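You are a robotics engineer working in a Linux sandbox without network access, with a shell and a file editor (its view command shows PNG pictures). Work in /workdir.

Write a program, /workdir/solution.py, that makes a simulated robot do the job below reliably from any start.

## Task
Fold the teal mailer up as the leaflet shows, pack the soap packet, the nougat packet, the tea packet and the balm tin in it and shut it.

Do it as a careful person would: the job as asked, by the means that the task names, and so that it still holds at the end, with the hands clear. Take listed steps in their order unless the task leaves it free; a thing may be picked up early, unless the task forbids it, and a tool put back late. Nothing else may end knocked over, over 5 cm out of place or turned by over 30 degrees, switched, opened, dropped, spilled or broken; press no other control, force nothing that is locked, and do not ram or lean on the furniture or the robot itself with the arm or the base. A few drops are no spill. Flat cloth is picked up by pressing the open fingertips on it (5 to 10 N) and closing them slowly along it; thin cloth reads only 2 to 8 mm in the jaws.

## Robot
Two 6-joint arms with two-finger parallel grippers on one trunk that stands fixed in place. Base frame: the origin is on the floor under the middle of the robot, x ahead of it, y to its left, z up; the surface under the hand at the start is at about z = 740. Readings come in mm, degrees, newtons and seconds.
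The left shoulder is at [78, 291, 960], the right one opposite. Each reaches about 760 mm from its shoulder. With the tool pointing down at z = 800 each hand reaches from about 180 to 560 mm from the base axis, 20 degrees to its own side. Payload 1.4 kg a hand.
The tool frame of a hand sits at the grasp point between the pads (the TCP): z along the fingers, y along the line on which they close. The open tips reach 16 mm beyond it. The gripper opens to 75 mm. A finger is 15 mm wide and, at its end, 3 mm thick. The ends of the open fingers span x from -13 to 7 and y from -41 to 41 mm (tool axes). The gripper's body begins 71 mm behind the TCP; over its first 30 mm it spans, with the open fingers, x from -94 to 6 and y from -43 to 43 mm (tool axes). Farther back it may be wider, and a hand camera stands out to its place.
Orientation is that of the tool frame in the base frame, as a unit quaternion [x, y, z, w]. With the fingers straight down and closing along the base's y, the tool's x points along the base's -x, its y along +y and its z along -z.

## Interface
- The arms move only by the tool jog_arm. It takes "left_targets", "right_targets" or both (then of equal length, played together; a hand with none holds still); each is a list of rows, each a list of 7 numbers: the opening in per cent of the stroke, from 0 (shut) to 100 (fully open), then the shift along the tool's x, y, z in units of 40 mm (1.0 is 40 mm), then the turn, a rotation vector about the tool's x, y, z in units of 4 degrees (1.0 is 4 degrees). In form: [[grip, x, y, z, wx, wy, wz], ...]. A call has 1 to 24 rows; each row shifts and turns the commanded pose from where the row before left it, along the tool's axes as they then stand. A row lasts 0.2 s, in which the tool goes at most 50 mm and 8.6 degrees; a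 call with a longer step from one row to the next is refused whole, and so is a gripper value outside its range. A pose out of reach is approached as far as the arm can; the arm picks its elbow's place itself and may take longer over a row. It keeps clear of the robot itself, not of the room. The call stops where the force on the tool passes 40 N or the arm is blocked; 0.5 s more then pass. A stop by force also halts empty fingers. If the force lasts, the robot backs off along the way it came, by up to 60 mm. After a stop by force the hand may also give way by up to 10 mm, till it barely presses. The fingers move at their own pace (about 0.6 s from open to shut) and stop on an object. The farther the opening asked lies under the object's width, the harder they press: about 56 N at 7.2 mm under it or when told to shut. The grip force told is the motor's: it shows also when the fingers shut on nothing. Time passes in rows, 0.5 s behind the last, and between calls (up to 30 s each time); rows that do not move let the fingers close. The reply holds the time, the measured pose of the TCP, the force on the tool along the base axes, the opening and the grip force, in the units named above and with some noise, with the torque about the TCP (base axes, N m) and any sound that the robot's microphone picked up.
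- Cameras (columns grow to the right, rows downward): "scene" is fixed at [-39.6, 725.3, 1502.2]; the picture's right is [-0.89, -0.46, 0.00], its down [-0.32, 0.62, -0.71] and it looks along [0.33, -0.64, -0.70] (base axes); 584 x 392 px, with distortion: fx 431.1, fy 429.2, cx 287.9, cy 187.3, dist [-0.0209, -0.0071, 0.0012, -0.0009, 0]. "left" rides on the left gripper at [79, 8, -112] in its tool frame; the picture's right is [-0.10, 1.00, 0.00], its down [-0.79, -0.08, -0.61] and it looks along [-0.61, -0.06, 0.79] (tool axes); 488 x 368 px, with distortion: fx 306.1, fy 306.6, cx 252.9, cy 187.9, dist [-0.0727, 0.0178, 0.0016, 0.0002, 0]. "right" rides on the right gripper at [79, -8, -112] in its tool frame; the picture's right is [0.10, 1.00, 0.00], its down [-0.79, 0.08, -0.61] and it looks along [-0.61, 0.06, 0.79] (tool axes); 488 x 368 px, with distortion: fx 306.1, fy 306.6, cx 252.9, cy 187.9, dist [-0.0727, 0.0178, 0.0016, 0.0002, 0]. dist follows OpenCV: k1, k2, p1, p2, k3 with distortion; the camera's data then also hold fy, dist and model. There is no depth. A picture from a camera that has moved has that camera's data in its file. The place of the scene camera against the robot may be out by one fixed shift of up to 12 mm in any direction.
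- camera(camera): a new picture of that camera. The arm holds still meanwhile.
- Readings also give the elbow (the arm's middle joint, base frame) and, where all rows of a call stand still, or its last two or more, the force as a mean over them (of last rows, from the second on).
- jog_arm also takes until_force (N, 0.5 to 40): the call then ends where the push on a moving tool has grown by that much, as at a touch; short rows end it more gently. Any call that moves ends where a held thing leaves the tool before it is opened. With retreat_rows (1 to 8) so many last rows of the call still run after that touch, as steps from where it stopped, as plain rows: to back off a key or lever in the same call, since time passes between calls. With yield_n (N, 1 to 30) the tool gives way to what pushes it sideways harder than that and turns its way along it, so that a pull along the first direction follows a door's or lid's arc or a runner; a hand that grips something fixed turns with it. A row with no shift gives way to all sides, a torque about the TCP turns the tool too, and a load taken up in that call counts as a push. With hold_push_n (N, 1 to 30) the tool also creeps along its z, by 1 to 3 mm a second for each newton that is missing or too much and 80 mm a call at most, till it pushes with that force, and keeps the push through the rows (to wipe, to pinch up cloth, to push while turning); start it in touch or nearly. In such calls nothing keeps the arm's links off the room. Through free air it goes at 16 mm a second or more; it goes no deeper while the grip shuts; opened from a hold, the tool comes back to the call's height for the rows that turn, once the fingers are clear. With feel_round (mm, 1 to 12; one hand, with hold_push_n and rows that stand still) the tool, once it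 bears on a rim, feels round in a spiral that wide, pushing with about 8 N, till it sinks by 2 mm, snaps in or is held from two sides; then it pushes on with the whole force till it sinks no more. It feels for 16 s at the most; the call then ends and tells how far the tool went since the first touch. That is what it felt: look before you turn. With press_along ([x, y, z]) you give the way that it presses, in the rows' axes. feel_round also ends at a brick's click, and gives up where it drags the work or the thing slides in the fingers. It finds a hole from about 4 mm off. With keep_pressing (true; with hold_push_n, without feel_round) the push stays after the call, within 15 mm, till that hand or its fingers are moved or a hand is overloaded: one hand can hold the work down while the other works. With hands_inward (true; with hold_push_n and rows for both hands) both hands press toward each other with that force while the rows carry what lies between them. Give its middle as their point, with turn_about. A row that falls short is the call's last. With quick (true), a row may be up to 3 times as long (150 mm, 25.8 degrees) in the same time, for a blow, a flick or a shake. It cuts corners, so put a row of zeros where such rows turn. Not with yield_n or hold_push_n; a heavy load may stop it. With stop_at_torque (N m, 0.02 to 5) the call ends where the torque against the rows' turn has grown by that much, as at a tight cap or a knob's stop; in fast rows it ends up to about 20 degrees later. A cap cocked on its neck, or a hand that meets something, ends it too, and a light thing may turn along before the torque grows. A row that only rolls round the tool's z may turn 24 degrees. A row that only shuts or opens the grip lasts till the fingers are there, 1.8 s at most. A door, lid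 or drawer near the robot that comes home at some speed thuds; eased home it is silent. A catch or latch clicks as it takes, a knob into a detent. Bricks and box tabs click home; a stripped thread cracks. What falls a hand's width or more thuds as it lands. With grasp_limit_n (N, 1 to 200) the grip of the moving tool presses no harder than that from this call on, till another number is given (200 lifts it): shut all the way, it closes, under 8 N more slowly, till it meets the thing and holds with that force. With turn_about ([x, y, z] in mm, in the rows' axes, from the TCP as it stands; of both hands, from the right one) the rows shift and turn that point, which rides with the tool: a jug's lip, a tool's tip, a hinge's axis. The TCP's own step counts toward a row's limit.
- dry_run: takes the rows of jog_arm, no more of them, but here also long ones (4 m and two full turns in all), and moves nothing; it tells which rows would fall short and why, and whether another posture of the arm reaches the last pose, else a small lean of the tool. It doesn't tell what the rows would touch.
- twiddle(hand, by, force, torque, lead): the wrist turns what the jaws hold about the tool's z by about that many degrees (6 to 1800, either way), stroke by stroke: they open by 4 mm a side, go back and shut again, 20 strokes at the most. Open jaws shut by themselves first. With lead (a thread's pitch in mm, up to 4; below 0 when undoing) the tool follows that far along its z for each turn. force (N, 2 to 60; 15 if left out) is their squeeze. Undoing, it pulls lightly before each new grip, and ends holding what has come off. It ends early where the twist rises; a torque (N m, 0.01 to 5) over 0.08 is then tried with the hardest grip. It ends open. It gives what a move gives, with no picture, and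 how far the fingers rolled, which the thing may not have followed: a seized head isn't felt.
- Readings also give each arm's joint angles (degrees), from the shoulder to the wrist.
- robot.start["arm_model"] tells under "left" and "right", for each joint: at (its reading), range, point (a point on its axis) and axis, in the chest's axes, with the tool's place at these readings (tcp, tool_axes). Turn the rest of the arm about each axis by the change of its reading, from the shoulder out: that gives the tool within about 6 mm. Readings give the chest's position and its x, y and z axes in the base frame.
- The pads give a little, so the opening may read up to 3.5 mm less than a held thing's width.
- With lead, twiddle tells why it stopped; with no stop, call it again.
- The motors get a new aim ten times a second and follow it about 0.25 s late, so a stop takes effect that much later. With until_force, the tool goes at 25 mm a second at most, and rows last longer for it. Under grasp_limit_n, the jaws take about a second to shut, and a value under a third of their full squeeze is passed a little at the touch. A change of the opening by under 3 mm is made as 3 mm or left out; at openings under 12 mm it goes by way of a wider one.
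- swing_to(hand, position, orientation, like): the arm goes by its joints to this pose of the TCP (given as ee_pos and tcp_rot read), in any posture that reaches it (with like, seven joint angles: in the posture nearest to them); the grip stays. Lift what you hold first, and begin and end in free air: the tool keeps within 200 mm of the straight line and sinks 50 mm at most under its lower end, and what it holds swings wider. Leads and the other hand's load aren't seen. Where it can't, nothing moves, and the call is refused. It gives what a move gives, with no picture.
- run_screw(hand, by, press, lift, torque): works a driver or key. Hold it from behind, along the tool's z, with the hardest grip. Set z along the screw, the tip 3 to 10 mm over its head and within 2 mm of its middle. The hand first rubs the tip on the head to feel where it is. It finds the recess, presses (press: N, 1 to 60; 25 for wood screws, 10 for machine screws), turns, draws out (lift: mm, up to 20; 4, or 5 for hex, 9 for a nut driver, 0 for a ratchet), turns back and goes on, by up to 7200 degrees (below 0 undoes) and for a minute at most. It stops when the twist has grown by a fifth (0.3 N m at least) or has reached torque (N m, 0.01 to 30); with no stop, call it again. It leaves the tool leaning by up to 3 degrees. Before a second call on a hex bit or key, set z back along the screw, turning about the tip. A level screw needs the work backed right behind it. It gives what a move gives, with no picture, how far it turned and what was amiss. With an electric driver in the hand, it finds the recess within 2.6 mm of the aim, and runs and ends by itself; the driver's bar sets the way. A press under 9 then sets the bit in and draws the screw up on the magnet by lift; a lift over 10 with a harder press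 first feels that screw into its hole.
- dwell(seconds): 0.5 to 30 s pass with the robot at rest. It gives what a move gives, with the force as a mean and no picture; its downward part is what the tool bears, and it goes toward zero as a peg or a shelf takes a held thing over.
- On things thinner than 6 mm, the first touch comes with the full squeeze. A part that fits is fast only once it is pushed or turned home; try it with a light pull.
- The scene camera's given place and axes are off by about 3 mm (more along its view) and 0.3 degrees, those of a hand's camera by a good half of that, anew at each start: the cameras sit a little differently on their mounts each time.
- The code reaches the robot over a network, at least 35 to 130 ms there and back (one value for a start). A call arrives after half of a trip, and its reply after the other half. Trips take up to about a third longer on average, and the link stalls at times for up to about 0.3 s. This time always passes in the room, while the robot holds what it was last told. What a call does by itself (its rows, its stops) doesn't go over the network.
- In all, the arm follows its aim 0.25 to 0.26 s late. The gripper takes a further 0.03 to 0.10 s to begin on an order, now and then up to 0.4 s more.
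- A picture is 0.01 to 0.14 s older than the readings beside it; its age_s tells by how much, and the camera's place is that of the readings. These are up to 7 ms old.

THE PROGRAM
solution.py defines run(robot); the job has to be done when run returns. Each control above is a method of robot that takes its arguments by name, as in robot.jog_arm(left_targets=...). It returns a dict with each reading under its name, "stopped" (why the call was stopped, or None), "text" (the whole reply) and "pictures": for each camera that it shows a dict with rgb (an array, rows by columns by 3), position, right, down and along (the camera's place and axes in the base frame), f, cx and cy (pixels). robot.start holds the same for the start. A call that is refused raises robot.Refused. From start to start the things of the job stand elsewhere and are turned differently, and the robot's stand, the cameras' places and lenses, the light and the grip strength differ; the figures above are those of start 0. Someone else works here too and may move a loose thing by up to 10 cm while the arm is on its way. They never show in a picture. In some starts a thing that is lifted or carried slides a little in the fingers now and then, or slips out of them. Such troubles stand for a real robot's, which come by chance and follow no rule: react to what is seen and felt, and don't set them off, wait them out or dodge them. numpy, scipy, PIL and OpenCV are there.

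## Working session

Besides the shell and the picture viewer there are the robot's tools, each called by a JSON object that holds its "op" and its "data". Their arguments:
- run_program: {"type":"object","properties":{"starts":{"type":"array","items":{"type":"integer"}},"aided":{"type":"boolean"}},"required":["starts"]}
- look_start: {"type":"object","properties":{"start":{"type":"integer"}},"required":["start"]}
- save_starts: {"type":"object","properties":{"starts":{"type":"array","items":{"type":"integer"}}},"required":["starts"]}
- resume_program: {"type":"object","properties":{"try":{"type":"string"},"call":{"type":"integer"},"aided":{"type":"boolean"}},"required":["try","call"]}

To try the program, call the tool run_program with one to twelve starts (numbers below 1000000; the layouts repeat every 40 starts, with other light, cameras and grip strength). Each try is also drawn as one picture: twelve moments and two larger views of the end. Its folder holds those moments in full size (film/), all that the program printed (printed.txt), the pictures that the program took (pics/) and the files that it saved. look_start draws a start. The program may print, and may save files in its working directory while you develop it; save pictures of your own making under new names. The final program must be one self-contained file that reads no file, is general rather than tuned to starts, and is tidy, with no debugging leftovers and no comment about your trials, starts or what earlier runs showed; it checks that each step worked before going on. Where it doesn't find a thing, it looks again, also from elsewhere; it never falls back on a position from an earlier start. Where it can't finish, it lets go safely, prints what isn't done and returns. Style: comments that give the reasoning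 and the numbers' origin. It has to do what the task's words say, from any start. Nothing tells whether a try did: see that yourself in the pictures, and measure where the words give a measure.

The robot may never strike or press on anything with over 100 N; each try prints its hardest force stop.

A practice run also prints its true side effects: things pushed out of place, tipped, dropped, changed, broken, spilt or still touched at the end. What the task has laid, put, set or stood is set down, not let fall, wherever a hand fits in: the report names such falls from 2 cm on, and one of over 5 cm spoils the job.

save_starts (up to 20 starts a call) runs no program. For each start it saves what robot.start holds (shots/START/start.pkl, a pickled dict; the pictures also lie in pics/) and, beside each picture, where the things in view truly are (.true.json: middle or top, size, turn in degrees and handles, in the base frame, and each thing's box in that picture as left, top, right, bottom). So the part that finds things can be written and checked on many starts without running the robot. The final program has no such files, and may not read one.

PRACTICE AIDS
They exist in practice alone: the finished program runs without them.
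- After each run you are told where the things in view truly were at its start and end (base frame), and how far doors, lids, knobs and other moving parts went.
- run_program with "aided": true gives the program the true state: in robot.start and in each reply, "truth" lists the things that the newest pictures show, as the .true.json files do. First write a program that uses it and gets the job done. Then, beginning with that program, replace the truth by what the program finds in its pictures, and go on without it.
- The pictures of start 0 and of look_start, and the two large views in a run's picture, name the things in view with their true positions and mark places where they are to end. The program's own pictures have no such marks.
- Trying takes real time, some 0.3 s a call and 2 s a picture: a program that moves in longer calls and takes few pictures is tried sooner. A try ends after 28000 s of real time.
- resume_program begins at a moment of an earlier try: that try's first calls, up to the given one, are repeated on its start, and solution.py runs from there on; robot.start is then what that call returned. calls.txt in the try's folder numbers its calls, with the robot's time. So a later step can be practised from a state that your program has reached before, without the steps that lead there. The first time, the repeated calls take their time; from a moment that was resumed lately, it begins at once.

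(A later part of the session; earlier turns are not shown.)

View /workdir/runs/125_start38/film.png

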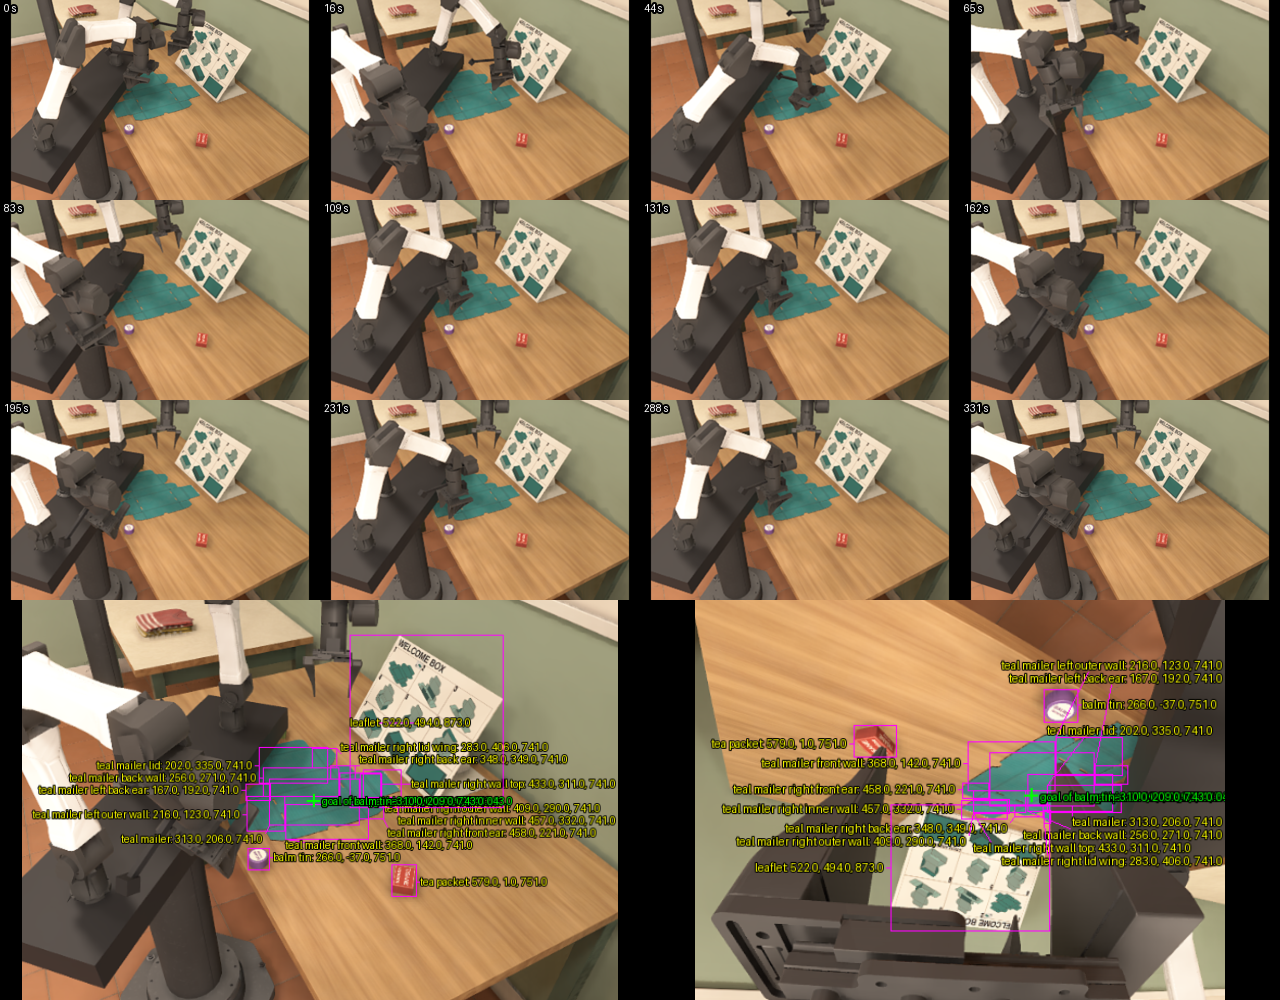

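View /workdir/runs/125_start30/film.png

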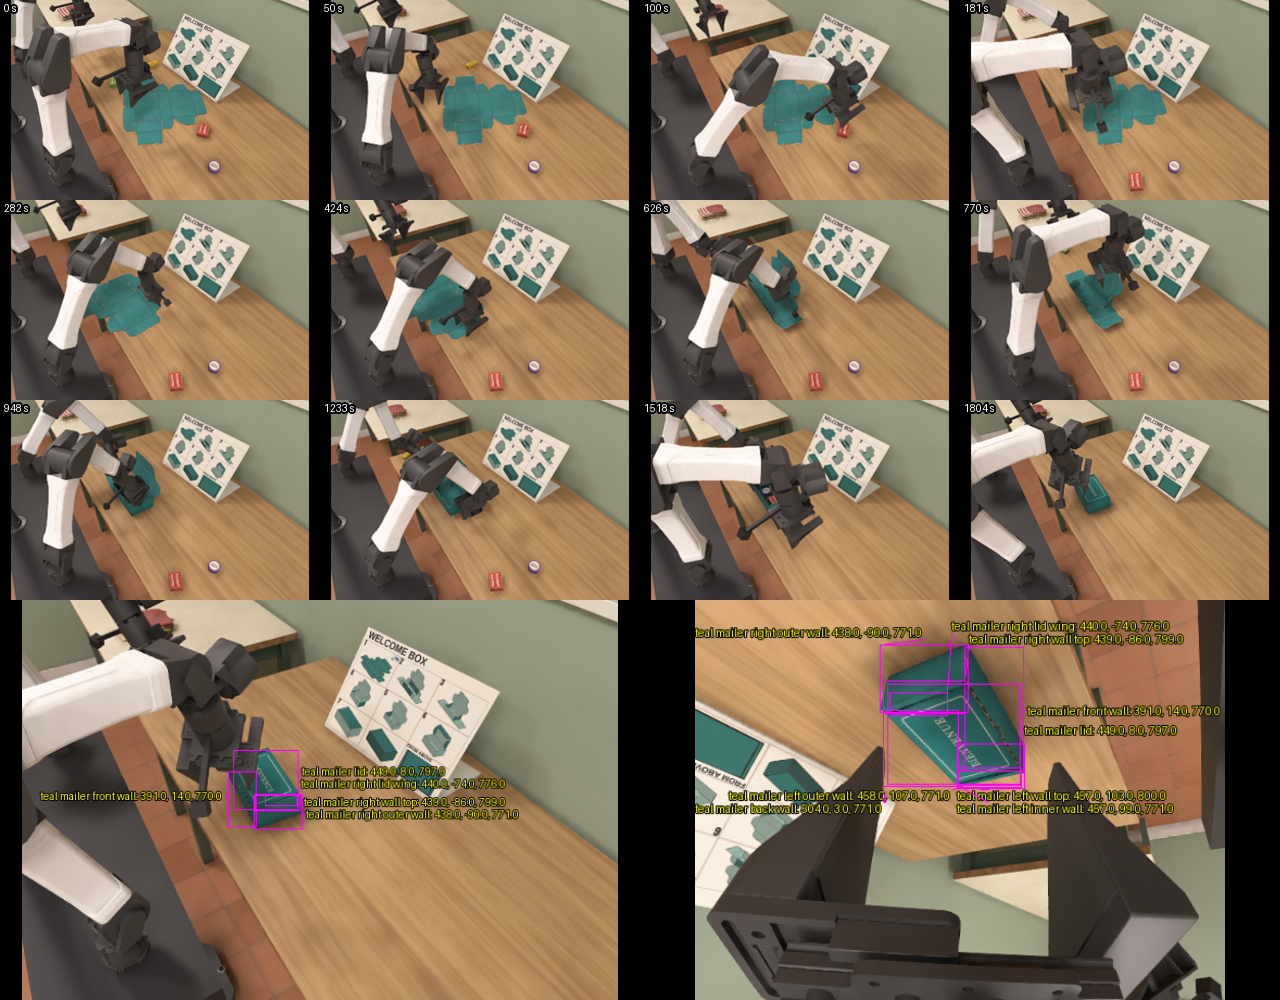

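```bash
cd /workdir && cat src/ia_shove.py && sed -n 1,140p src/j_job.py
```

```text
# ------------------------------------------------------- lining the blank up

# The flat blank can't be gripped, so a fingertip pushes it by its rim. It then slides and turns
# about its centroid as if the table's friction acted on a ring of this radius.
CENTROID, FRICTION_RADIUS = np.array([0.0, 55.0]), 130.0
# Places on the rim with room for the fingertip, and the direction square to the rim there.
RIM = [(40, -114.6, 90), (80, -114.6, 90), (146.5, -80, 180), (146.5, 80, 180), (195, -52.2, 90), (195, 52.2, -90),
       (218.8, -28, 180), (218.8, 28, 180), (135, 182, 180), (111, 208.4, -109), (81.9, 243, 180), (15, 275.8, -90),
       (46, 275.8, -90)]
RIM += [(-x, y, 180 - a) for x, y, a in RIM]
SHOVES = np.array([(*place, length) for place in RIM for length in (20, 40, 65, 95, 130, 170)], float)
RUN_UP = 18.0       # the fingertip lands this far from the rim: half its width and the error of a look


def as_complex(points):
    return points[..., 0] + 1j * points[..., 1]


def as_points(numbers):
    return np.stack([numbers.real, numbers.imag], -1)


def slide(centre, heading, shoves, shares):
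    """The blank's centroid and heading, and the fingertip's place, that share of the way through
    each shove. All are complex numbers in the base frame."""
    arm, way = as_complex(shoves[..., :2] - CENTROID), np.exp(1j * np.radians(shoves[..., 2]))
    curve = (arm.conj() * way).imag / FRICTION_RADIUS ** 2 + 1e-9
    path = shares * shoves[..., 3] / np.abs(way + 1j * curve * arm)
    turned = np.exp(1j * curve * path)
    centre, heading = centre + heading * way * (turned - 1) / (1j * curve), heading * turned
    return centre, heading, centre + heading * arm


class Shover(Packer):
    """Brings the flat blank to lie across the table, where both hands can reach its long walls."""

    jammed = ()     # the places on the rim at which the fingertip got stuck

    def misplaced(self, centre, heading, slack=1.0):
        """How far (mm, a degree counting 2.5) the blank is from that pose; the lid may lie to either side."""
        near = max(335, self.table.near + 80)
        across = np.abs(centre.imag + 15 * np.sign(heading.real)) - 25 * slack
        ahead = np.abs(centre.real - (near + 425) / 2) - max(425 - near, 20) / 2 - 12 * (slack - 1)
        askew = np.degrees(np.arcsin(np.abs(heading.imag).clip(0, 1))) - 5 * slack
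        return np.linalg.norm(np.maximum([across, ahead, 2.5 * askew], 0), axis=0)

    def crowding(self, points, margin):
        """How far points come within a margin of the leaflet or a thing."""
        room = self.table.to_leaflet[cell_of(as_points(points))]
        for thing in self.things:
            room = np.minimum(room, np.abs(points - as_complex(thing.place[:2, 3])) - 36)
        return np.maximum(margin - room, 0)

    def shove_costs(self, centre, heading):
        """For each of some poses and every shove: the pose that follows, and what speaks against it."""
        centre, heading = centre[:, None, None], heading[:, None, None]
        centres, headings, tips = slide(centre, heading, SHOVES[:, None], np.linspace(0, 1, 4))
        tips[..., 0] -= RUN_UP * (heading * np.exp(1j * np.radians(SHOVES[:, None, 2])))[..., 0]
        rim = centres[..., None] + headings[..., None] * as_complex(OUTLINE[::2] - CENTROID)
        reach = np.minimum(np.abs(tips - (60 + 300j)), np.abs(tips - (60 - 300j)))
        on_table = self.table.to_edge
        unsafe = ((reach > 620) | (tips.real < 235) | (on_table[cell_of(as_points(tips))] < 16)
                  | (self.crowding(tips, 35) > 0)).any(-1)
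        # The blank must not come nearer to the leaflet or the table's edge than it is, or than is safe.
        crowded = self.crowding(rim, 10).max(-1) + np.maximum(75 - on_table[cell_of(as_points(centres))], 0)
        worse = (crowded - crowded[..., :1]).max(-1)
        cost = 14 + 0.06 * SHOVES[:, 3] + 0.15 * np.maximum(reach - 520, 0).max(-1) + 15 * worse + 1e4 * unsafe
        return centres[..., -1], headings[..., -1], cost, 3 * crowded[..., -1]

    def blank_state(self):
        """The blank's centroid and heading as complex numbers."""
        return as_complex(apply(self.box, (*CENTROID, 0))), np.exp(1j * np.radians(yaw_of(self.box)))

    def plan_shoves(self):
        """The shoves, ranked by the best that a beam search of four moves makes of each."""
        centre, heading = (np.array([v]) for v in self.blank_state())
        spent, best, first = np.zeros(1), np.full(len(SHOVES), np.inf), None
        for _ in range(4):
            centre, heading, cost, crowded = self.shove_costs(centre, heading)
            first = np.arange(len(SHOVES)) if first is None else np.repeat(first, len(SHOVES))
            centre, heading, spent = centre.ravel(), heading.ravel(), (spent[:, None] + cost).ravel()
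            left = self.misplaced(centre, heading) + crowded.ravel()
            total = spent + left + 15 * (left > 0)
            np.minimum.at(best, first, total)
            # Of plans that end alike only the cheapest goes on, which keeps the beam varied.
            order = np.argsort(total)
            keys = np.c_[as_points(centre / 25), np.angle(heading) / 0.15].round()[order]
            kept = order[np.sort(np.unique(keys, axis=0, return_index=True)[1])[:70]]
            centre, heading, spent, first = centre[kept], heading[kept], spent[kept], first[kept]
        return [SHOVES[i] for i in np.argsort(best) if best[i] < 5e3]

    def digging(self, hand, place, way):
        """By how many newtons the soft arm presses harder on the table for each newton of drag.
        Near 1, the fingertip jams."""
        arm = self.rig.arms[hand]
        q = arm.posture(place)
        return arm.yielding(q, way)[2] / arm.yielding(q, UP)[2]

    def shove_path(self, shove):
        """A hand that can do this shove, its poses, and the forces that keep the tip sliding on the table."""
        centre, heading = self.blank_state()
        tips = slide(centre, heading, shove, np.linspace(0, 1, int(shove[3] / 8) + 1))[2]
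        tips = np.r_[tips[0] - np.array([RUN_UP, 12, 6]) * heading * np.exp(1j * np.radians(shove[2])), tips]
        points = np.c_[as_points(tips), np.full(len(tips), TABLE - 1)]
        ways = [unit(way) for way in np.gradient(points, axis=0)]
        pushes = [3.5 * way - 6.0 * UP for way in ways]
        for hand in sorted(HANDS, key=lambda h: np.linalg.norm(points.mean(0) - self.rig.arms[h].points[0])):
            out = bearing(points.mean(0) - self.rig.arms[hand].points[0])
            for lean, aside in product((0, 15, 30, 42, -15), (0, 70, -70, 105, -105)):
                rot = hand_down(out + aside, lean, out)
                poses = [pose(p - rot @ (0, 0, TIP), rot) for p in points]
                checked = [poses[0], poses[len(poses) // 2], poses[-1]]
                if (self.is_free(hand, [shifted(poses[0], UP * 60), *checked, shifted(poses[-1], UP * 60)])
                        and self.rig.ease(hand, poses[::3], pushes[::3]) > 2
                        and max(self.digging(hand, poses[i], ways[i]) for i in (0, -1)) < 0.5):
                    return hand, poses, pushes
        return None

    def shove(self):
        """Do the best shove that a hand can reach."""
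        rig = self.rig
        for shove in self.plan_shoves()[:40]:
            if tuple(shove[:2]) not in self.jammed[-3:] and (path := self.shove_path(shove)):
                break
        else:
            raise Trouble("no fingertip can get at the blank's rim")
        hand, poses, pushes = path
        note('shove', hand, shove)
        self.stow(other(hand))
        rig.travel({hand: shifted(poses[0], UP * 60)}, {hand: 0})
        rig.move(hand, shifted(poses[0], UP * 14), pace=25)
        rig.settle(hand, shifted(poses[0], UP * 14), most=12)
        self.press(hand, shifted(rig.aim[hand], UP * -14), 6)
        rig.play({hand: poses + poses[-1:] * 2}, pushes={hand: pushes})
        push, way = pushes[-1], unit(poses[-1][:3, 3] - poses[-2][:3, 3])
        # Friction varies, so what is left of the way is made up with more push.
        for _ in range(3):
            lag = (poses[-1] - rig.where(hand))[:3, 3] @ way
            note('   lag', round(lag))
            if not 8 < lag < 70:
                break
            push = push + way * min(3, lag / (rig.arms[hand].yielding(rig.joints(hand), way) @ way))
            rig.play({hand: poses[-1:] * 3}, pushes={hand: [push]})
        if lag > 25:
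            self.jammed += (tuple(shove[:2]),)
        rig.back_off(hand, [shifted(rig.where(hand), UP * 60)], push, pace=10)
        centre, heading, _ = slide(*self.blank_state(), shove, 1.0)
        self.box = flat_pose(*as_points(centre - heading * as_complex(CENTROID)), np.degrees(np.angle(heading)))

    def see_blank(self):
        """Find the flat blank anew from both sides."""
        self.park(*HANDS, out=220)
        views = [self.rig.look(h) for h in HANDS]
        self.box, _, (agreement, _) = fit_mailer(views, search_blank(views)[0], {})
        note('blank', self.box[:2, 3].round(), round(yaw_of(self.box)), round(agreement, 2))
        if agreement < 0.7:
            self.find_blank()

    def line_up(self):
        """Shove and look in turn. As the leaflet may leave little room, less and less is asked for."""
        slacks = iter(np.linspace(1.7, 3.3, 17))

        def in_place():
            self.see_blank()
            return self.misplaced(*self.blank_state(), slack=next(slacks)) == 0

        self.persist("the blank won't be pushed into place", self.shove, in_place, tries=16)
# ------------------------------------------------------------------ the job

# Hand poses (x, y on the hand's own side, z, heading, lean, direction of the lean) that differ
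# enough in every joint to tell the joints' offsets apart, each with the blank in view.
CALIBRATION = [(300, 120, 930, -30, -10, -30), (330, 0, 860, -100, 0, 0), (400, 60, 840, 20, 10, 0),
               (330, 60, 830, -70, 25, -90), (260, 0, 850, -40, 15, 90), (420, -40, 870, -50, 20, -40)]


class Job(Shover):
    """The steps of the job, each with the check that it has worked."""

    # The creases that are untouched or locked. Left free, they would take up errors of the fit.
    fixed = frozenset(name for name in HINGES if name.split()[-1] in ("lid", "wing", "ear"))
    creased = ()    # the sides on which the wall's top has been creased

    def find_blank(self):
        """Search the whole table for the flat blank, first in the pictures that the last reply holds."""
        rig = self.rig
        views = [View(data, name) for name, data in rig.reading["pictures"].items()]
        for _ in range(4):
            if len(views) == 3:
                self.box, share = search_blank(views)
                note('blank', self.box[:2, 3], round(yaw_of(self.box)), round(share, 2))
                if share > 0.5:
                    return
            self.park(*HANDS)
            views = [rig.look(h) for h in HANDS] + [rig.picture("scene")]
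        raise Trouble("the flat mailer isn't to be seen")

    def calibrate(self):
        """Learn where the hands truly are, with the flat blank as the target."""
        rig = self.rig
        for _ in range(3):
            self.find_blank()
            self.stow(*HANDS)
            middle, sightings = apply(self.box, (0, 55, 0)), []
            for hand in HANDS:
                side = rig.arms[hand].side
                for x, y, z, heading, lean, toward in CALIBRATION:
                    wish = np.array([x + np.clip(middle[0] - 388, -20, 50), max(y + 0.7 * middle[1] * side, -70), z])
                    spots = (pose((wish + share * ((340, 200, z) - wish)) * (1, side, 1),
                                  hand_down(heading * side, lean, toward * side)) for share in np.arange(0, 1, 0.15))
                    spot = next((s for s in spots if rig.ease(hand, [s]) > 1), None)
                    if spot is not None:
                        rig.travel({hand: spot}, {hand: STROKE})
                        view = rig.look(hand)
                        fit = fit_camera(view, inv(self.box) @ view.place)
                        if fit:
                            sightings.append((view, *fit))
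                self.stow(hand)
            counts = [sum(s[0].name == hand for s in sightings) for hand in HANDS]
            if min(counts) >= 4:
                self.box, misfit = calibrate(rig, sightings, self.box)
                note('calibrated', counts, round(misfit, 2), self.box[:2, 3], round(yaw_of(self.box), 1))
                if misfit < 1.5:
                    return
            note('again', counts)
        raise Trouble("the hand cameras' pictures of the mailer don't agree")

    def see(self, *doubtful, hoped=None):
        """Measure the mailer's pose and angles, from either side and from either front corner.
        Angles that are only hoped for have to explain the pictures better than those known."""
        rig, views = self.rig, []
        middle = apply(self.box, (0, 50 * cosd(min(self.angles["back"], 90)), 20))
        for x, y in ((np.clip(middle[0], 380, 440), 220), (300, 190)):
            try:
                rig.travel({h: gaze((x, y * rig.arms[h].side, 1010), middle) for h in HANDS},
                           {h: STROKE for h in HANDS})
            except Trouble as trouble:
                note('TROUBLE see', trouble)
                self.withdraw()
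            views += [rig.look(h) for h in HANDS]
        before = self.box, dict(self.angles)
        self.fixed -= set(doubtful)
        guesses = [self.angles] + ([{**self.angles, **hoped}] if hoped else [])
        for radius in (0, 200):
            fits = [fit_mailer(views, self.box, guess, doubtful, self.fixed, radius) for guess in guesses]
            box, angles, (agreement, _) = max(fits, key=lambda fit: np.prod(fit[2]))
            # With the packed things and the shade inside, a true fit still has a mean vote of a half.
            if agreement > (0.35 if radius else 0.43):
                self.box, self.angles = box, angles
                seen(self, views, before, doubtful, agreement)
                return
            note('LOST', agreement)
            views.append(rig.picture("scene"))
        raise Trouble("the mailer isn't to be seen where it was")

    def fold(self, name, least, step, tries=4):
        """Repeat a step until a crease is seen to stay folded by so many degrees."""
        def attempt():
            step()
            self.angles[name] = max(self.angles[name], least + 8)
            self.misses += 1

        self.misses = 0
        self.persist(f"the {name} won't stay folded", attempt, lambda: self.angles[name] > least,
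                     lambda: self.see(name), tries)

    def prise_up(self, name, step):
        """Repeat a prising until the flap has stayed between the fingers to the end of the roll, or is seen
        to stand high enough for a finger to get under it. A try that slips gives the next a better hold."""
        kept = []

        def attempt():
            kept.append(step())
            self.angles[name] = max(self.angles[name], 22.0 if kept[-1] else 10.0)

        self.persist(f"the {name} flap won't lift off the table", attempt,
                     lambda: any(kept) or self.angles[name] > 21, lambda: self.see(name), tries=6)

    def lid_hand(self):
        """The hand on the side that the lid is on, or that the mailer has to be turned away from."""
        return LEFT if self.box[1, 1] > 0 else RIGHT

    def stand_back_wall(self):
        """The front wall is prised now too, while the blank lies across the table and a hand can get at it."""
        hand = self.lid_hand()
        if self.angles["back"] < 20:
            self.prise_up("front", lambda: self.prise_front(other(hand)))
            self.prise_up("tuck", lambda: self.prise_tuck(hand))
        self.fold("back", 72, lambda: self.back_wall(hand))

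    def face_robot(self):
        """Have the mailer stand where every later step is in reach of its hand."""
        # The arms manage all of them between 430 and 460 mm ahead and within 20 mm of the middle.
        goal = flat_pose(np.clip(self.table.far - 125, 438, 445), 0, -90)

        def in_place():
            x, y, _ = self.box[:3, 3] - goal[:3, 3]
            return -10 < x < 13 and abs(y) < 20 and abs(yaw_of(self.box) + 90) < 4.5

        def step():
            if self.angles["front"] > 60:
                hand = LEFT if self.box[1, 3] > 0 else RIGHT
                self.stow(other(hand))
                self.take_front(hand, shifted(goal, (-3, 0, 0)))
                self.let_go(hand)
            else:
                self.stow(other(self.lid_hand()))
                self.carry(self.lid_hand(), goal)
```

```bash
cd /workdir && cat src/i_things.py && sed -n 140,252p src/j_job.py && cat src/k_run.py && cat full.sh && cut -c1-110 runs/125_start38/calls.txt | sed -n 60,130p
```

```text
# ------------------------------------------------------- handling the things

# Poses from which each hand sees the middle of the table and its own side.
SURVEY = [(340, 300, 1040, -120, 12), (400, 300, 1000, -40, 25), (340, 420, 1040, 80, 12), (340, 300, 1000, 120, 12)]
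# Where each thing goes (box frame, long side along x): x, y when lowered, y when let go, the thing's
# tilt, and the hand's heading and pitch. Either tilt or pitch keeps the wrist's motor, which sticks
# out by 90 mm, off the standing lid. The front row leaves 17 mm for the tuck.
SLOTS = {"nougat packet": (36, 27, 35, 28, 0, 18), "soap packet": (-36, 22, 30, 0, 90, 46),
         "balm tin": (-40, -17, -15, 0, 90, 28), "tea packet": (36, -12, -10, 0, 90, 28)}
ASIDE = 440.0       # the hands sweep the table to 370 mm on either side of the mailer
SQUEEZE = 7.0       # newtons: ten times what the light packets need, and too little to dent them


def grasp_pose(heading, pitch, roll=0.0, opening=0.0):
    """The tool's pose in a thing's frame, with the pads' ends at its middle and no tip on the table."""
    rot = rz(heading) @ rx(roll) @ hand_down(0, pitch, 0)
    return pose(UP * (13 + opening / 2 * abs(sind(roll))) - rot @ (0, 0, TIP - 7), rot)


def approach(target):
    """The poses on the way to a grasp. From the first, back along the fingers, the camera sees the whole thing."""
    return [shifted(target @ pose((0, 0, -50)), UP * 35), shifted(target, UP * 40), target]


class Packer(Closer):
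    """Finds the things, clears them off the work place and packs them."""

    def __init__(self, rig):
        super().__init__(rig)
        self.things = things_to_pack()
        self.table = None
        self.source = None      # the hand that last picked a thing up, and its pose then

    def look_round(self):
        """Pictures of the whole table from above, the middle and both sides."""
        rig, views = self.rig, []
        sides = {h: rig.arms[h].side for h in HANDS}
        for x, y, z, heading, lean in SURVEY:
            rig.travel({h: pose((x, y * s, z), hand_down(heading * s, lean)) for h, s in sides.items()},
                       {h: STROKE for h in HANDS})
            views += [rig.look(h) for h in HANDS]
        self.park(*HANDS)
        return views

    def spot_things(self, views, things, glare=0.0):
        """Place things roughly, by their colours."""
        for thing in things:
            spot = thing.spot(self.table, views, self.table.about, glare)
            thing.place = None if spot is None else pose(spot)
            note('spot', thing.name, None if spot is None else spot[:2])

    def is_free(self, hand, poses):
        """Whether the hand can take these poses, clear of the leaflet and with its camera ahead of the plate."""
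        return (all(self.table.to_leaflet[cell_of(apply(p, HULL))].min() > 12 for p in poses)
                and all(apply(p, CAMERA)[0] > PLATE[0] + 30 for p in poses)
                and self.rig.ease(hand, poses) > 3)

    @staticmethod
    def hand_for(thing):
        return LEFT if thing.place[1, 3] > 0 else RIGHT

    def refind(self, thing, hand):
        """Update a thing's pose from the hand's present view of where it was last seen."""
        view = self.rig.look(hand)
        ALL.append((thing.name, view))
        near = np.linalg.norm(GROUND - thing.place[:3, 3], axis=-1) < 150
        fits = []
        for on_edge in range(3):
            # A thing in full view overlaps by 0.9 or more. Standing on edge is rare, so it has to fit clearly better.
            if all(fit[0] < 0.88 for fit in fits):
                for glare in (0, 0.4, 0.6):
                    overlap, place = thing.fit(self.table, view, near & self.table.about, glare, on_edge)
                    fits.append((overlap - 0.08 * bool(on_edge), place, on_edge))
        overlap, place, on_edge = max(fits, key=lambda fit: fit[0])
        note('  see', thing.name, *miss(self, thing, place), round(overlap, 2), on_edge or '')
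        if overlap > 0.7:
            thing.place, thing.on_edge = place, on_edge
        return overlap > 0.7

    def sight(self, thing):
        """Take a close look at a thing, after a new search of the table if it isn't where it was."""
        rig = self.rig
        for attempt in range(3):
            if attempt or thing.place is None:
                self.spot_things(self.look_round(), [thing], 0.4 * (attempt > 1))
            if thing.place is None:
                continue
            hand, target = self.hand_for(thing), thing.place[:3, 3]
            out = bearing(target - rig.arms[hand].points[0])
            # Along this line in the tool's frame a thing shows midway between the fingers and the picture's edge.
            poses = (pose(target, hand_down(out + aside, lean, out)) @ pose((0.31 * back, 0, -140 - back))
                     for back, lean, aside in product((0, 60, 120), (0, 20, 40, -20, -35), (0, 60, -60, 100, -100)))
            above = next((p for p in poses if self.is_free(hand, [p])), None)
            if above is not None:
                rig.travel({hand: above}, {hand: STROKE})
                if self.refind(thing, hand):
                    return
        raise Trouble(f"the {thing.name} isn't to be seen")

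    def can_grasp(self, hand, place, grasp):
        """Whether a grasp can be had, even if a closer look shows the thing 8 mm farther off."""
        poses, out = approach(place @ grasp), level(bearing(place[:3, 3] - self.rig.arms[hand].points[0]))
        return self.is_free(hand, poses) and self.rig.ease(hand, [shifted(p, 8 * out) for p in poses]) > 1

    def pick(self, thing, hand, grasp, width, opening):
        """Look once more from right above, since things may be moved, then grip and lift.
        Gives the tool's pose in the frame of the thing as it is held."""
        rig = self.rig
        thing.failed_grips += 1
        for _ in range(3):
            before = thing.place
            rig.travel({hand: approach(before @ grasp)[0]}, {hand: STROKE})
            if not self.refind(thing, hand) or thing.on_edge:
                raise Trouble(f"the {thing.name} doesn't lie where it did")
            thing.place = thing.turned_like(before)
            distance, angle = apart(before, thing.place)
            if distance < 15 and angle < 15:
                break
        target = thing.place @ grasp
        rig.move(hand, shifted(target, UP * 40), shifted(target, UP * 26), pace=20, opening=opening)
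        rig.settle(hand, shifted(target, UP * 26), most=15)
        rig.move(hand, shifted(rig.aim[hand], UP * -26), pace=8)
        rig.settle(hand, target, most=10)
        rig.play({hand: [rig.aim[hand]] * 8}, {hand: 0}, grasp_limit_n=SQUEEZE)
        held = inv(thing.place) @ rig.where(hand)
        note('  grip', width, rig.gap(hand), rig.reading[hand + '_grasp_force'], (held[:3, 3] - grasp[:3, 3]))
        if not -6 < rig.gap(hand) - width < 14:
            raise Trouble(f"the jaws missed the {thing.name}")
        rig.carrying, self.source = True, (hand, rig.aim[hand])
        self.lift(hand, shifted(rig.aim[hand], UP * 40), width=width)
        thing.failed_grips = 0
        # Across the jaws the thing has been drawn to their middle.
        return held @ pose((0, (inv(held) @ (0, 0, 13, 1))[1], 0))

    def lift(self, hand, *waypoints, width, pace=15.0):
        """Move a held thing, and check that it is still there."""
        if not self.rig.move(hand, *waypoints, pace=pace) or self.rig.gap(hand) < width - 6:
            raise Trouble("a thing slipped from the jaws")

    def release(self, hand, opening):
        """Let go of a thing that lies on the table, and leave by the way of the approach."""
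        rig = self.rig
        rig.carrying = False
        back, above, here = approach(rig.aim[hand])
        rig.play({hand: [here] * 4}, {hand: min(opening, STROKE)})
        rig.move(hand, above, pace=10)
        rig.move(hand, back, pace=25, grasp_limit_n=200)

    def packing_grasp(self, thing, hand, place):
        """The grasp that its slot calls for, and the thing's pose for which it is in reach, if any."""
        heading, pitch = SLOTS[thing.name][4:]
        grasp = grasp_pose(heading or 90 - 90 * self.rig.arms[hand].side, pitch)
        out = bearing(place[:3, 3] - self.rig.arms[hand].points[0])
        places = [place @ pose(rot=rz(a)) for a in range(0, 360, 20 if thing.round else 180)]
        places.sort(key=lambda p: abs(wrap(yaw_of(p @ grasp) + 180 - out)))
        return grasp, next((p for p in places if self.can_grasp(hand, p, grasp)), None)

    def depot(self, thing, hand):
        """A free place beside the work, where the thing lies ready for its packing grasp."""
        side, (heading, pitch) = self.rig.arms[hand].side, SLOTS[thing.name][4:]
        others = [t.place[:3, 3] for t in self.things if t is not thing and t.place is not None]
        spots = np.array([(x, y * side, TABLE) for x in range(240, 600, 15) for y in range(380, 560, 15)])
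        spots = spots[self.table.to_edge[cell_of(spots)] > 55]
        spots = [s for s in spots if all(np.linalg.norm(s - o) > 105 for o in others)]
        for spot in sorted(spots, key=lambda s: abs(s[0] - 380) + 4 * abs(abs(s[1]) - 470) + 400 * (abs(s[1]) < ASIDE)):
            out = bearing(spot - self.rig.arms[hand].points[0])
            place = pose(spot, rz(out - heading))
            if all(self.can_grasp(hand, place, grasp_pose(heading + off, pitch)) for off in (-20, 20)):
                return place
        raise Trouble(f"there is no room for the {thing.name}")

    def clearing_grasps(self, thing, hand, depot):
        """The ways to grip a thing and lay it on its depot, the plainest first."""
        others = [t for t in self.things if t is not thing and t.place is not None]
        # Out at the rim of the reach the hand has to lean, or to come in askew and let the jaws turn the thing.
        headings = range(0, 360, 30) if thing.round else range(0, 360, 90 if thing.size[0] < 62 else 180)
        twists = [(0, roll) for roll in (0, 10, -10)] + [(skew, 0) for skew in (15, -15, 30, -30) if not thing.round]
        options = product(headings, (15, 30, 42, 0, -20, 50), twists)
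        for heading, pitch, (skew, roll) in sorted(options, key=lambda o: (
                12 * (o[0] % 180 == 90 and not thing.round) + 0.3 * abs(o[1] - 15) + abs(o[2][0]) + 2 * abs(o[2][1]))):
            width = thing.size[0 if heading % 180 else 1]
            spanned = (width + 15 * abs(sind(skew))) / cosd(skew)
            opening = min(STROKE, spanned + 30)
            grasp = grasp_pose(heading + skew, pitch, roll, opening)
            tips = apply(thing.place @ grasp, [(0, s * (opening / 2 + 5), TIP) for s in (-1, 1)])
            if (spanned > STROKE - 10 or any(t.distance(tips).min() < 8 for t in others)
                    or not self.can_grasp(hand, thing.place, grasp)):
                continue
            goals = [depot @ pose(rot=rz(a - skew)) for a in range(0, 360, 30 if thing.round else 180)]
            goals.sort(key=lambda g: abs(wrap(yaw_of(g @ grasp) - yaw_of(thing.place @ grasp))))
            goal = next((g for g in goals if self.can_grasp(hand, g, grasp)), None)
            if goal is not None and self.rig.allows(hand, approach(thing.place @ grasp) + [thing.place @ grasp]):
                note('aside', thing.name, heading, skew, pitch, roll, 'to', depot[:2, 3])
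                yield grasp, width, opening, goal

    def stroke(self, thing, hand, ways, profile, force):
        """Draw the shut fingertips through points (along, up) from a thing's place, bearing down with a force,
        in the first of these directions that is in reach. Gives that direction."""
        rig = self.rig
        out = bearing(thing.place[:3, 3] - rig.arms[hand].points[0])
        for way, lean, aside in product(ways, (0, 15, 30, 42, -15, -30), (0, 35, -35, 70, -70, 105, -105)):
            rot = hand_down(out + aside, lean, out)
            points = np.array([thing.place[:3, 3] + way * along + UP * up for along, up in profile])
            poses = [pose(p - rot @ (0, 0, TIP), rot) for p in points]
            checked = [shifted(poses[0], UP * 60), poses[0], poses[-1], shifted(poses[-1], UP * 60)]
            # The fingers' slanted backs would ride over a standing thing.
            if ((not thing.on_edge or rot[:, 0] @ way > -0.3 and rot[:, 2] @ way > -0.1)
                    and all(t is thing or t.place is None or t.distance(points).min() > 30 for t in self.things)
                    and rig.ease(hand, checked) > 6 and self.is_free(hand, checked[2:]) and rig.allows(hand, checked)):
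                break
        else:
            raise Trouble(f"the {thing.name} is out of reach")
        note('stroke', thing.name, round(bearing(way)), lean, aside)
        rig.travel({hand: checked[0]}, {hand: 0})
        rig.move(hand, shifted(poses[0], UP * 12), pace=20)
        rig.settle(hand, shifted(poses[0], UP * 12), most=12)
        poses = [shifted(p, rig.aim[hand][:3, 3] - poses[0][:3, 3] - UP * 12) for p in poses]
        rig.play({hand: rig.steps(rig.aim[hand], poses[:1], 3) + poses + poses[-1:]},
                 pushes={hand: [0 * UP] * 4 + [-force * UP, force * (0.4 * way - UP)]})
        note('  slid', rig.where(hand)[:3, 3] - poses[-1][:3, 3], rig.force(hand))
        self.rise(hand, 60)
        return way

    def slide_clear(self, thing, hand):
        """Draw a thing that the jaws can't get round, by a light touch on its top,
        toward the ring round the shoulder that is easiest to reach."""
        out = thing.place[:3, 3] - self.rig.arms[hand].points[0]
        wish = bearing(out) + 180 if np.linalg.norm(out[:2]) > 430 else 0
        way = self.stroke(thing, hand, [level(wish + veer) for veer in (0, 25, -25, 50, -50)],
                          [(along, thing.size[2] - 2) for along in range(0, 82, 8)], 4)
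        thing.place = shifted(thing.place, way * 75)

    def lay_flat(self, thing, hand):
        """Tip a thing that stands on edge onto a face, away from the table's edge if that can be done.
        The finger rises as it pushes, as the face does, or its friction would make the thing slide."""
        ways = sorted((thing.place[:3, 1], -thing.place[:3, 1]),
                      key=lambda way: -self.table.to_edge[cell_of(thing.place[:3, 3] + 60 * way)])
        middle = thing.postures[thing.on_edge][:, 2].mean()
        way = self.stroke(thing, hand, ways, [(d - 16, max(middle + 0.6 * d, 10)) for d in range(-24, 41, 4)], 0)
        thing.place = shifted(thing.place, way * 30)

    def set_aside(self, thing):
        """Lay a thing on a depot; after two grips that failed, or if none can be had, slide it instead."""
        rig, hand = self.rig, self.hand_for(thing)
        if thing.on_edge:
            return self.lay_flat(thing, hand)
        depot = self.depot(thing, hand)
        if thing.round:
            thing.place = pose(thing.place[:3, 3])
        choice = next(self.clearing_grasps(thing, hand, depot), None) if thing.failed_grips < 2 else None
        if choice is None:
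            thing.failed_grips = 0
            return self.slide_clear(thing, hand)
        grasp, width, opening, goal = choice
        held = self.pick(thing, hand, grasp, width, opening)
        rig.travel({hand: shifted(goal @ held, UP * 40)})
        thing.place = depot
        self.lift(hand, shifted(goal @ held, UP * 12), goal @ held, width=width, pace=8)
        rig.settle(hand, goal @ held, most=10)
        self.release(hand, width + 25)

    def is_aside(self, thing):
        """Whether a thing lies clear of the folding, and so that it can be packed from there."""
        return (abs(thing.place[1, 3]) > ASIDE - 15 and not thing.on_edge
                and self.packing_grasp(thing, self.hand_for(thing), thing.place)[1] is not None)

    def clear_table(self):
        """Map the table and move the things off its middle, the outer ones first to make room."""
        views = self.look_round()
        self.table = Table(views, apply(self.box, (0, 55, 0)))
        keep('survey', dict(V=[slim(v) for v in views], B=self.box))
        self.spot_things(views, self.things)
        for thing in sorted(self.things, key=lambda t: 0 if t.place is None else -abs(t.place[1, 3])):
            def cleared():
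                self.sight(thing)
                return self.is_aside(thing)

            self.persist(f"the {thing.name} is still in the way", lambda: self.set_aside(thing), cleared, tries=8)
            self.park(self.hand_for(thing))

    def persist(self, complaint, step, done, look=lambda: None, tries=5):
        """Repeat a step until a check shows that it has worked."""
        for _ in range(tries):
            try:
                if done():
                    return
                step()
            except Trouble as trouble:
                note('TROUBLE', trouble)
                self.withdraw()
            look()
        if not done():
            raise Trouble(complaint)

    def put_back(self, hand, source):
        """Set a thing that is still in the jaws down where it was picked up."""
        rig = self.rig
        if rig.gap(hand) > 20 and rig.reading[hand + "_grasp_force"] > 2:
            if apart(rig.aim[hand], self.box)[0] < 170:
                rig.move(hand, shifted(rig.aim[hand], UP * (source[2, 3] + 85 - rig.aim[hand][2, 3])), pace=15)
            rig.travel({hand: shifted(source, UP * 40)})
            rig.move(hand, source, pace=8)

    def withdraw(self):
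        """Let go and get both hands up and out of the way."""
        rig = self.rig
        if rig.carrying:
            with suppress(Trouble):
                self.put_back(*self.source)
        rig.carrying = False
        for hand in HANDS:
            if rig.reading[hand + "_grasp_force"] > 2:
                rig.loosen(hand)
            for by in (UP * 90, rig.aim[hand][:3, 2] * -90, (40, 0, 80), (-40, 0, 80)):
                with suppress(Trouble):
                    if rig.aim[hand][2, 3] > 900 or rig.move(hand, shifted(rig.aim[hand], by), pace=20):
                        break
        for hand in HANDS * 2:
            with suppress(Trouble):
                self.park(hand)

    def pack(self, thing):
        """Set a thing down in its slot; one that doesn't lie ready for that is laid ready first."""
        rig = self.rig
        self.sight(thing)
        hand = self.hand_for(thing)
        grasp, place = self.packing_grasp(thing, hand, thing.place)
        if place is None or thing.on_edge or thing.failed_grips >= 2:
            return self.set_aside(thing)
        thing.place = place
        x, lowered, last, tilt, heading, _ = SLOTS[thing.name]
        width = thing.size[0 if heading else 1]
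        self.stow(other(hand))
        held = self.pick(thing, hand, grasp, width, min(STROKE, width + 30))

        def over(y, z, aside=0):
            point = x - aside * rig.arms[hand].side, y, CARD + z + width / 2 * sind(tilt)
            return self.box @ pose(point, rx(tilt)) @ held

        # It stays low, where a slip does no harm, until it has to rise over the wall; up there
        # the hand keeps to the front, away from the lid.
        beside, front = 165 + x * rig.arms[hand].side, lowered - 22
        rig.travel({hand: over(front - 15, 40, beside + 15)})
        thing.place = self.box @ pose((x, last, 0))
        self.lift(hand, over(front, 80, beside), over(front, 80), over(lowered, 66), over(lowered, 45),
                  width=width, pace=20)
        rig.settle(hand, over(lowered, 45), most=12)
        self.lift(hand, shifted(rig.aim[hand], UP * -43), width=width, pace=8)
        rig.move(hand, shifted(rig.aim[hand], self.way(hand, (0, last - lowered, 0))), pace=4)
        rig.settle(hand, over(last, 0), most=8)
        note('  laid', (rig.where(hand)[:3, 3] - over(last, 0)[:3, 3]).round(1), rig.gap(hand))
        rig.carrying = False
        rig.play({hand: [rig.aim[hand]] * 4}, {hand: width + 7})
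        rig.move(hand, shifted(rig.aim[hand], UP * 30), pace=8)
        rig.move(hand, over(lowered, 66), over(front - 10, 95), over(front - 30, 120, beside),
                 pace=25, grasp_limit_n=200)

    def look_inside(self):
        """Which things lie in the tray."""
        rig = self.rig
        self.stow(RIGHT)
        rig.travel({LEFT: gaze(apply(self.box, (-50, -50, 200)), apply(self.box, (0, 0, 25)))}, {LEFT: STROKE})
        view = rig.look(LEFT)
        ALL.append(('inside', view))
        floor = np.array([(x, y, 25) for x in (-88, 88) for y in (-52, 52)])
        inside = view.cover([apply(self.box, floor)]) & view.clear > 0
        counts = [int((t.colour(self.table, view, 0.4) & inside).sum()) for t in self.things]
        note('inside', counts)
        # From here a square millimetre of a top fills 0.7 pixels; print covers up to 60 % of it.
        return {t.name for t, count in zip(self.things, counts) if count > 0.16 * t.size[0] * t.size[1]}
                self.carry(self.lid_hand(), goal)

        self.persist("the mailer won't stand facing the robot", step, in_place, self.see)

    def stand_front_wall(self):
        """The side flaps are prised first, as the standing front wall would be in the gripper's way."""
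        for hand in HANDS:
            self.face_robot()
            self.prise_up(hand + " inner", lambda: self.prise_side(hand))
        self.face_robot()
        self.fold("front", 70, lambda: self.front_wall(LEFT))

    def fold_ears(self):
        for hand in HANDS:
            ears = {f"{hand} back ear": 1, f"{hand} front ear": -1}

            def step():
                self.face_robot()
                self.pin(other(hand))
                self.stand_by(hand, rolled_hand(52, 0, 160), 0)
                for name, end in ears.items():
                    if self.angles[name] < 60:
                        self.angles[name] = 78.0 if self.ear(hand, end) else 15.0
                self.stand_by(hand, rolled_hand(52, 0, 160), 0)
                self.unpin(other(hand))

            self.persist(f"the {hand} ears won't stay folded", step,
                         lambda: min(self.angles[name] for name in ears) >= 60, lambda: self.see(*ears))

    def stand_outer_walls(self):
        for hand in (RIGHT, LEFT):
            def step():
                self.stand_by(hand, rolled_hand(54, 32), 0)
                self.pin(LEFT) if hand == RIGHT else self.pin_upright(RIGHT)
                self.outer_wall(hand)
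                self.stand_by(hand, rolled_hand(54, 32), 0)
                self.unpin(LEFT) if hand == RIGHT else self.lift_off(RIGHT)

            self.face_robot()
            self.fold(hand + " outer", 30, step)

    def hold_upright(self, holder):
        """Hold the mailer down with its long walls upright; a locked side wall keeps them so by itself."""
        if holder + " outer" in self.fixed:
            return self.seat(holder)
        self.pin_upright(other(holder))
        self.square(holder)
        self.lift_off(other(holder))

    def stand_wall_again(self, hand):
        """As the long walls come upright, their ears may lay an outer wall down again."""
        self.face_robot()
        self.hold_upright(other(hand))
        self.free_outer(hand)
        self.stand_by(hand, rolled_hand(54, 32), 27)
        self.outer_wall(hand)
        self.stand_by(hand, rolled_hand(54, 32), 0)
        self.lift_off(other(hand))

    def lock_side_wall(self, hand):
        """Fold an inner wall down until its tabs hold, which shows in the outer wall staying upright."""
        parts = [f"{hand} {part}" for part in ("outer", "top", "inner", "front ear", "back ear")] + ["front", "back"]

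        def step():
            self.fold(hand + " outer", 25, lambda: self.stand_wall_again(hand))
            self.face_robot()
            self.hold_upright(other(hand))
            if hand not in self.creased:
                self.crease_top(hand)
                self.creased += (hand,)
            self.inner_wall(hand)
            # These are the angles to which the wall springs back if its tabs don't hold.
            self.angles.update(zip(parts, (50.0, 40.0, 70.0)))
            for _ in range(7):
                if self.draw_tabs(hand):
                    break
            self.leave_wall(hand)
            self.seat(hand)
            self.lift_off(other(hand))
            self.lift_off(hand)

        def look():
            self.see(*sorted({"left outer", "right outer"} - self.fixed), hoped=dict.fromkeys(parts, 90.0))

        self.persist(f"the {hand} side wall won't lock", step, lambda: self.angles[hand + " outer"] > 84, look, tries=4)
        self.angles.update(dict.fromkeys(parts, 89.5))
        self.fixed = self.fixed - {"lid"} | set(parts)

    def lock_side_walls(self):
        self.lock_side_wall(RIGHT)
        self.lock_side_wall(LEFT)

    def pack_all(self):
        """Pack the back row first, and go on until all four things are seen in the tray."""
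        things = sorted(self.things, key=lambda t: list(SLOTS).index(t.name))
        packed = set()

        def step():
            for thing in things:
                if thing.name not in packed:
                    self.face_robot()
                    self.pack(thing)
                    self.see()

        def all_in():
            self.face_robot()
            packed.clear()
            packed.update(self.look_inside())
            return len(packed) == len(things)

        self.persist("not all things are in the mailer", step, all_in, self.see, tries=6)

    def fold_wings(self):
def run(robot):
    """Do the job; if a step can't be done, let go and tell what is left."""
    job = Job(Rig(robot))
    steps = [("find the mailer", job.calibrate),
             ("move the things out of the way", job.clear_table),
             ("lay the blank ready", job.line_up),
             ("measure it again", job.calibrate),
             ("stand the back wall up", job.stand_back_wall),
             ("stand the front wall up", job.stand_front_wall),
             ("fold the ears in", job.fold_ears),
             ("stand the outer side walls up", job.stand_outer_walls),
             ("lock the inner walls", job.lock_side_walls),
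             ("pack the four things", job.pack_all),
             ("fold the lid's wings", job.fold_wings),
             ("shut the lid", job.close_lid)]
    for index, (_, step) in enumerate(steps):
        # Each step skips what is done already, so after a new look it can be begun a second time.
        for again in (False, True):
            try:
                if again and any(job.angles.values()):
                    job.see()
                step()
                break
            except Exception as fault:      # whatever has gone wrong, the hands have to let go
                why = str(fault)
                job.withdraw()
        else:
            print(f"Stopped because {why}. Not done: {', '.join(what for what, _ in steps[index:])}.")
            return
    print("The mailer is folded, packed and shut.")
cat > /workdir/solution.py <<EOT
import sys;sys.path.insert(0,'/workdir')
from dev import *
@guarded
def run(robot):
    stages(Job(fresh(robot)),0${1:+,$1})
EOT
60 90.7 s jog_arm
61 92.4 s jog_arm
62 96.3 s jog_arm
63 97.4 s dwell
64 97.5 s camera
65 99.2 s jog_arm
66 100.0 s jog_arm
67 103.0 s jog_arm
68 103.9 s jog_arm
69 104.7 s jog_arm
70 107.7 s jog_arm
71 108.8 s dwell
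72 108.9 s camera
73 110.6 s jog_arm
74 111.4 s jog_arm
75 114.5 s jog_arm
76 115.3 s jog_arm
77 116.1 s jog_arm
78 119.2 s jog_arm
79 120.3 s dwell
80 120.4 s camera
81 122.1 s jog_arm
82 122.9 s jog_arm
83 126.0 s jog_arm
84 126.8 s jog_arm
85 127.6 s jog_arm
86 130.7 s jog_arm
87 131.8 s dwell
88 131.9 s camera
89 133.6 s jog_arm
90 134.4 s jog_arm
91 137.4 s jog_arm
92 138.2 s jog_arm
93 139.1 s jog_arm
94 142.1 s jog_arm
95 143.2 s dwell
96 143.3 s camera
97 145.0 s jog_arm
98 145.8 s jog_arm
99 149.0 s jog_arm
100 149.8 s jog_arm
101 150.6 s jog_arm
102 153.7 s jog_arm
103 154.8 s dwell
104 154.9 s camera
105 156.6 s jog_arm
106 157.4 s jog_arm
107 160.4 s jog_arm
108 161.2 s jog_arm
109 162.1 s jog_arm
110 165.1 s jog_arm
111 166.2 s dwell
112 166.3 s camera
113 168.1 s jog_arm
114 168.9 s jog_arm
115 171.9 s jog_arm
116 172.8 s jog_arm
117 173.6 s jog_arm
118 176.6 s jog_arm
119 177.8 s dwell
120 177.9 s camera
121 179.6 s jog_arm
122 180.4 s jog_arm
123 183.4 s jog_arm
124 184.2 s jog_arm
125 185.1 s jog_arm
126 188.2 s jog_arm
127 189.3 s dwell
128 189.4 s camera
129 191.1 s jog_arm
130 191.9 s jog_arm
```

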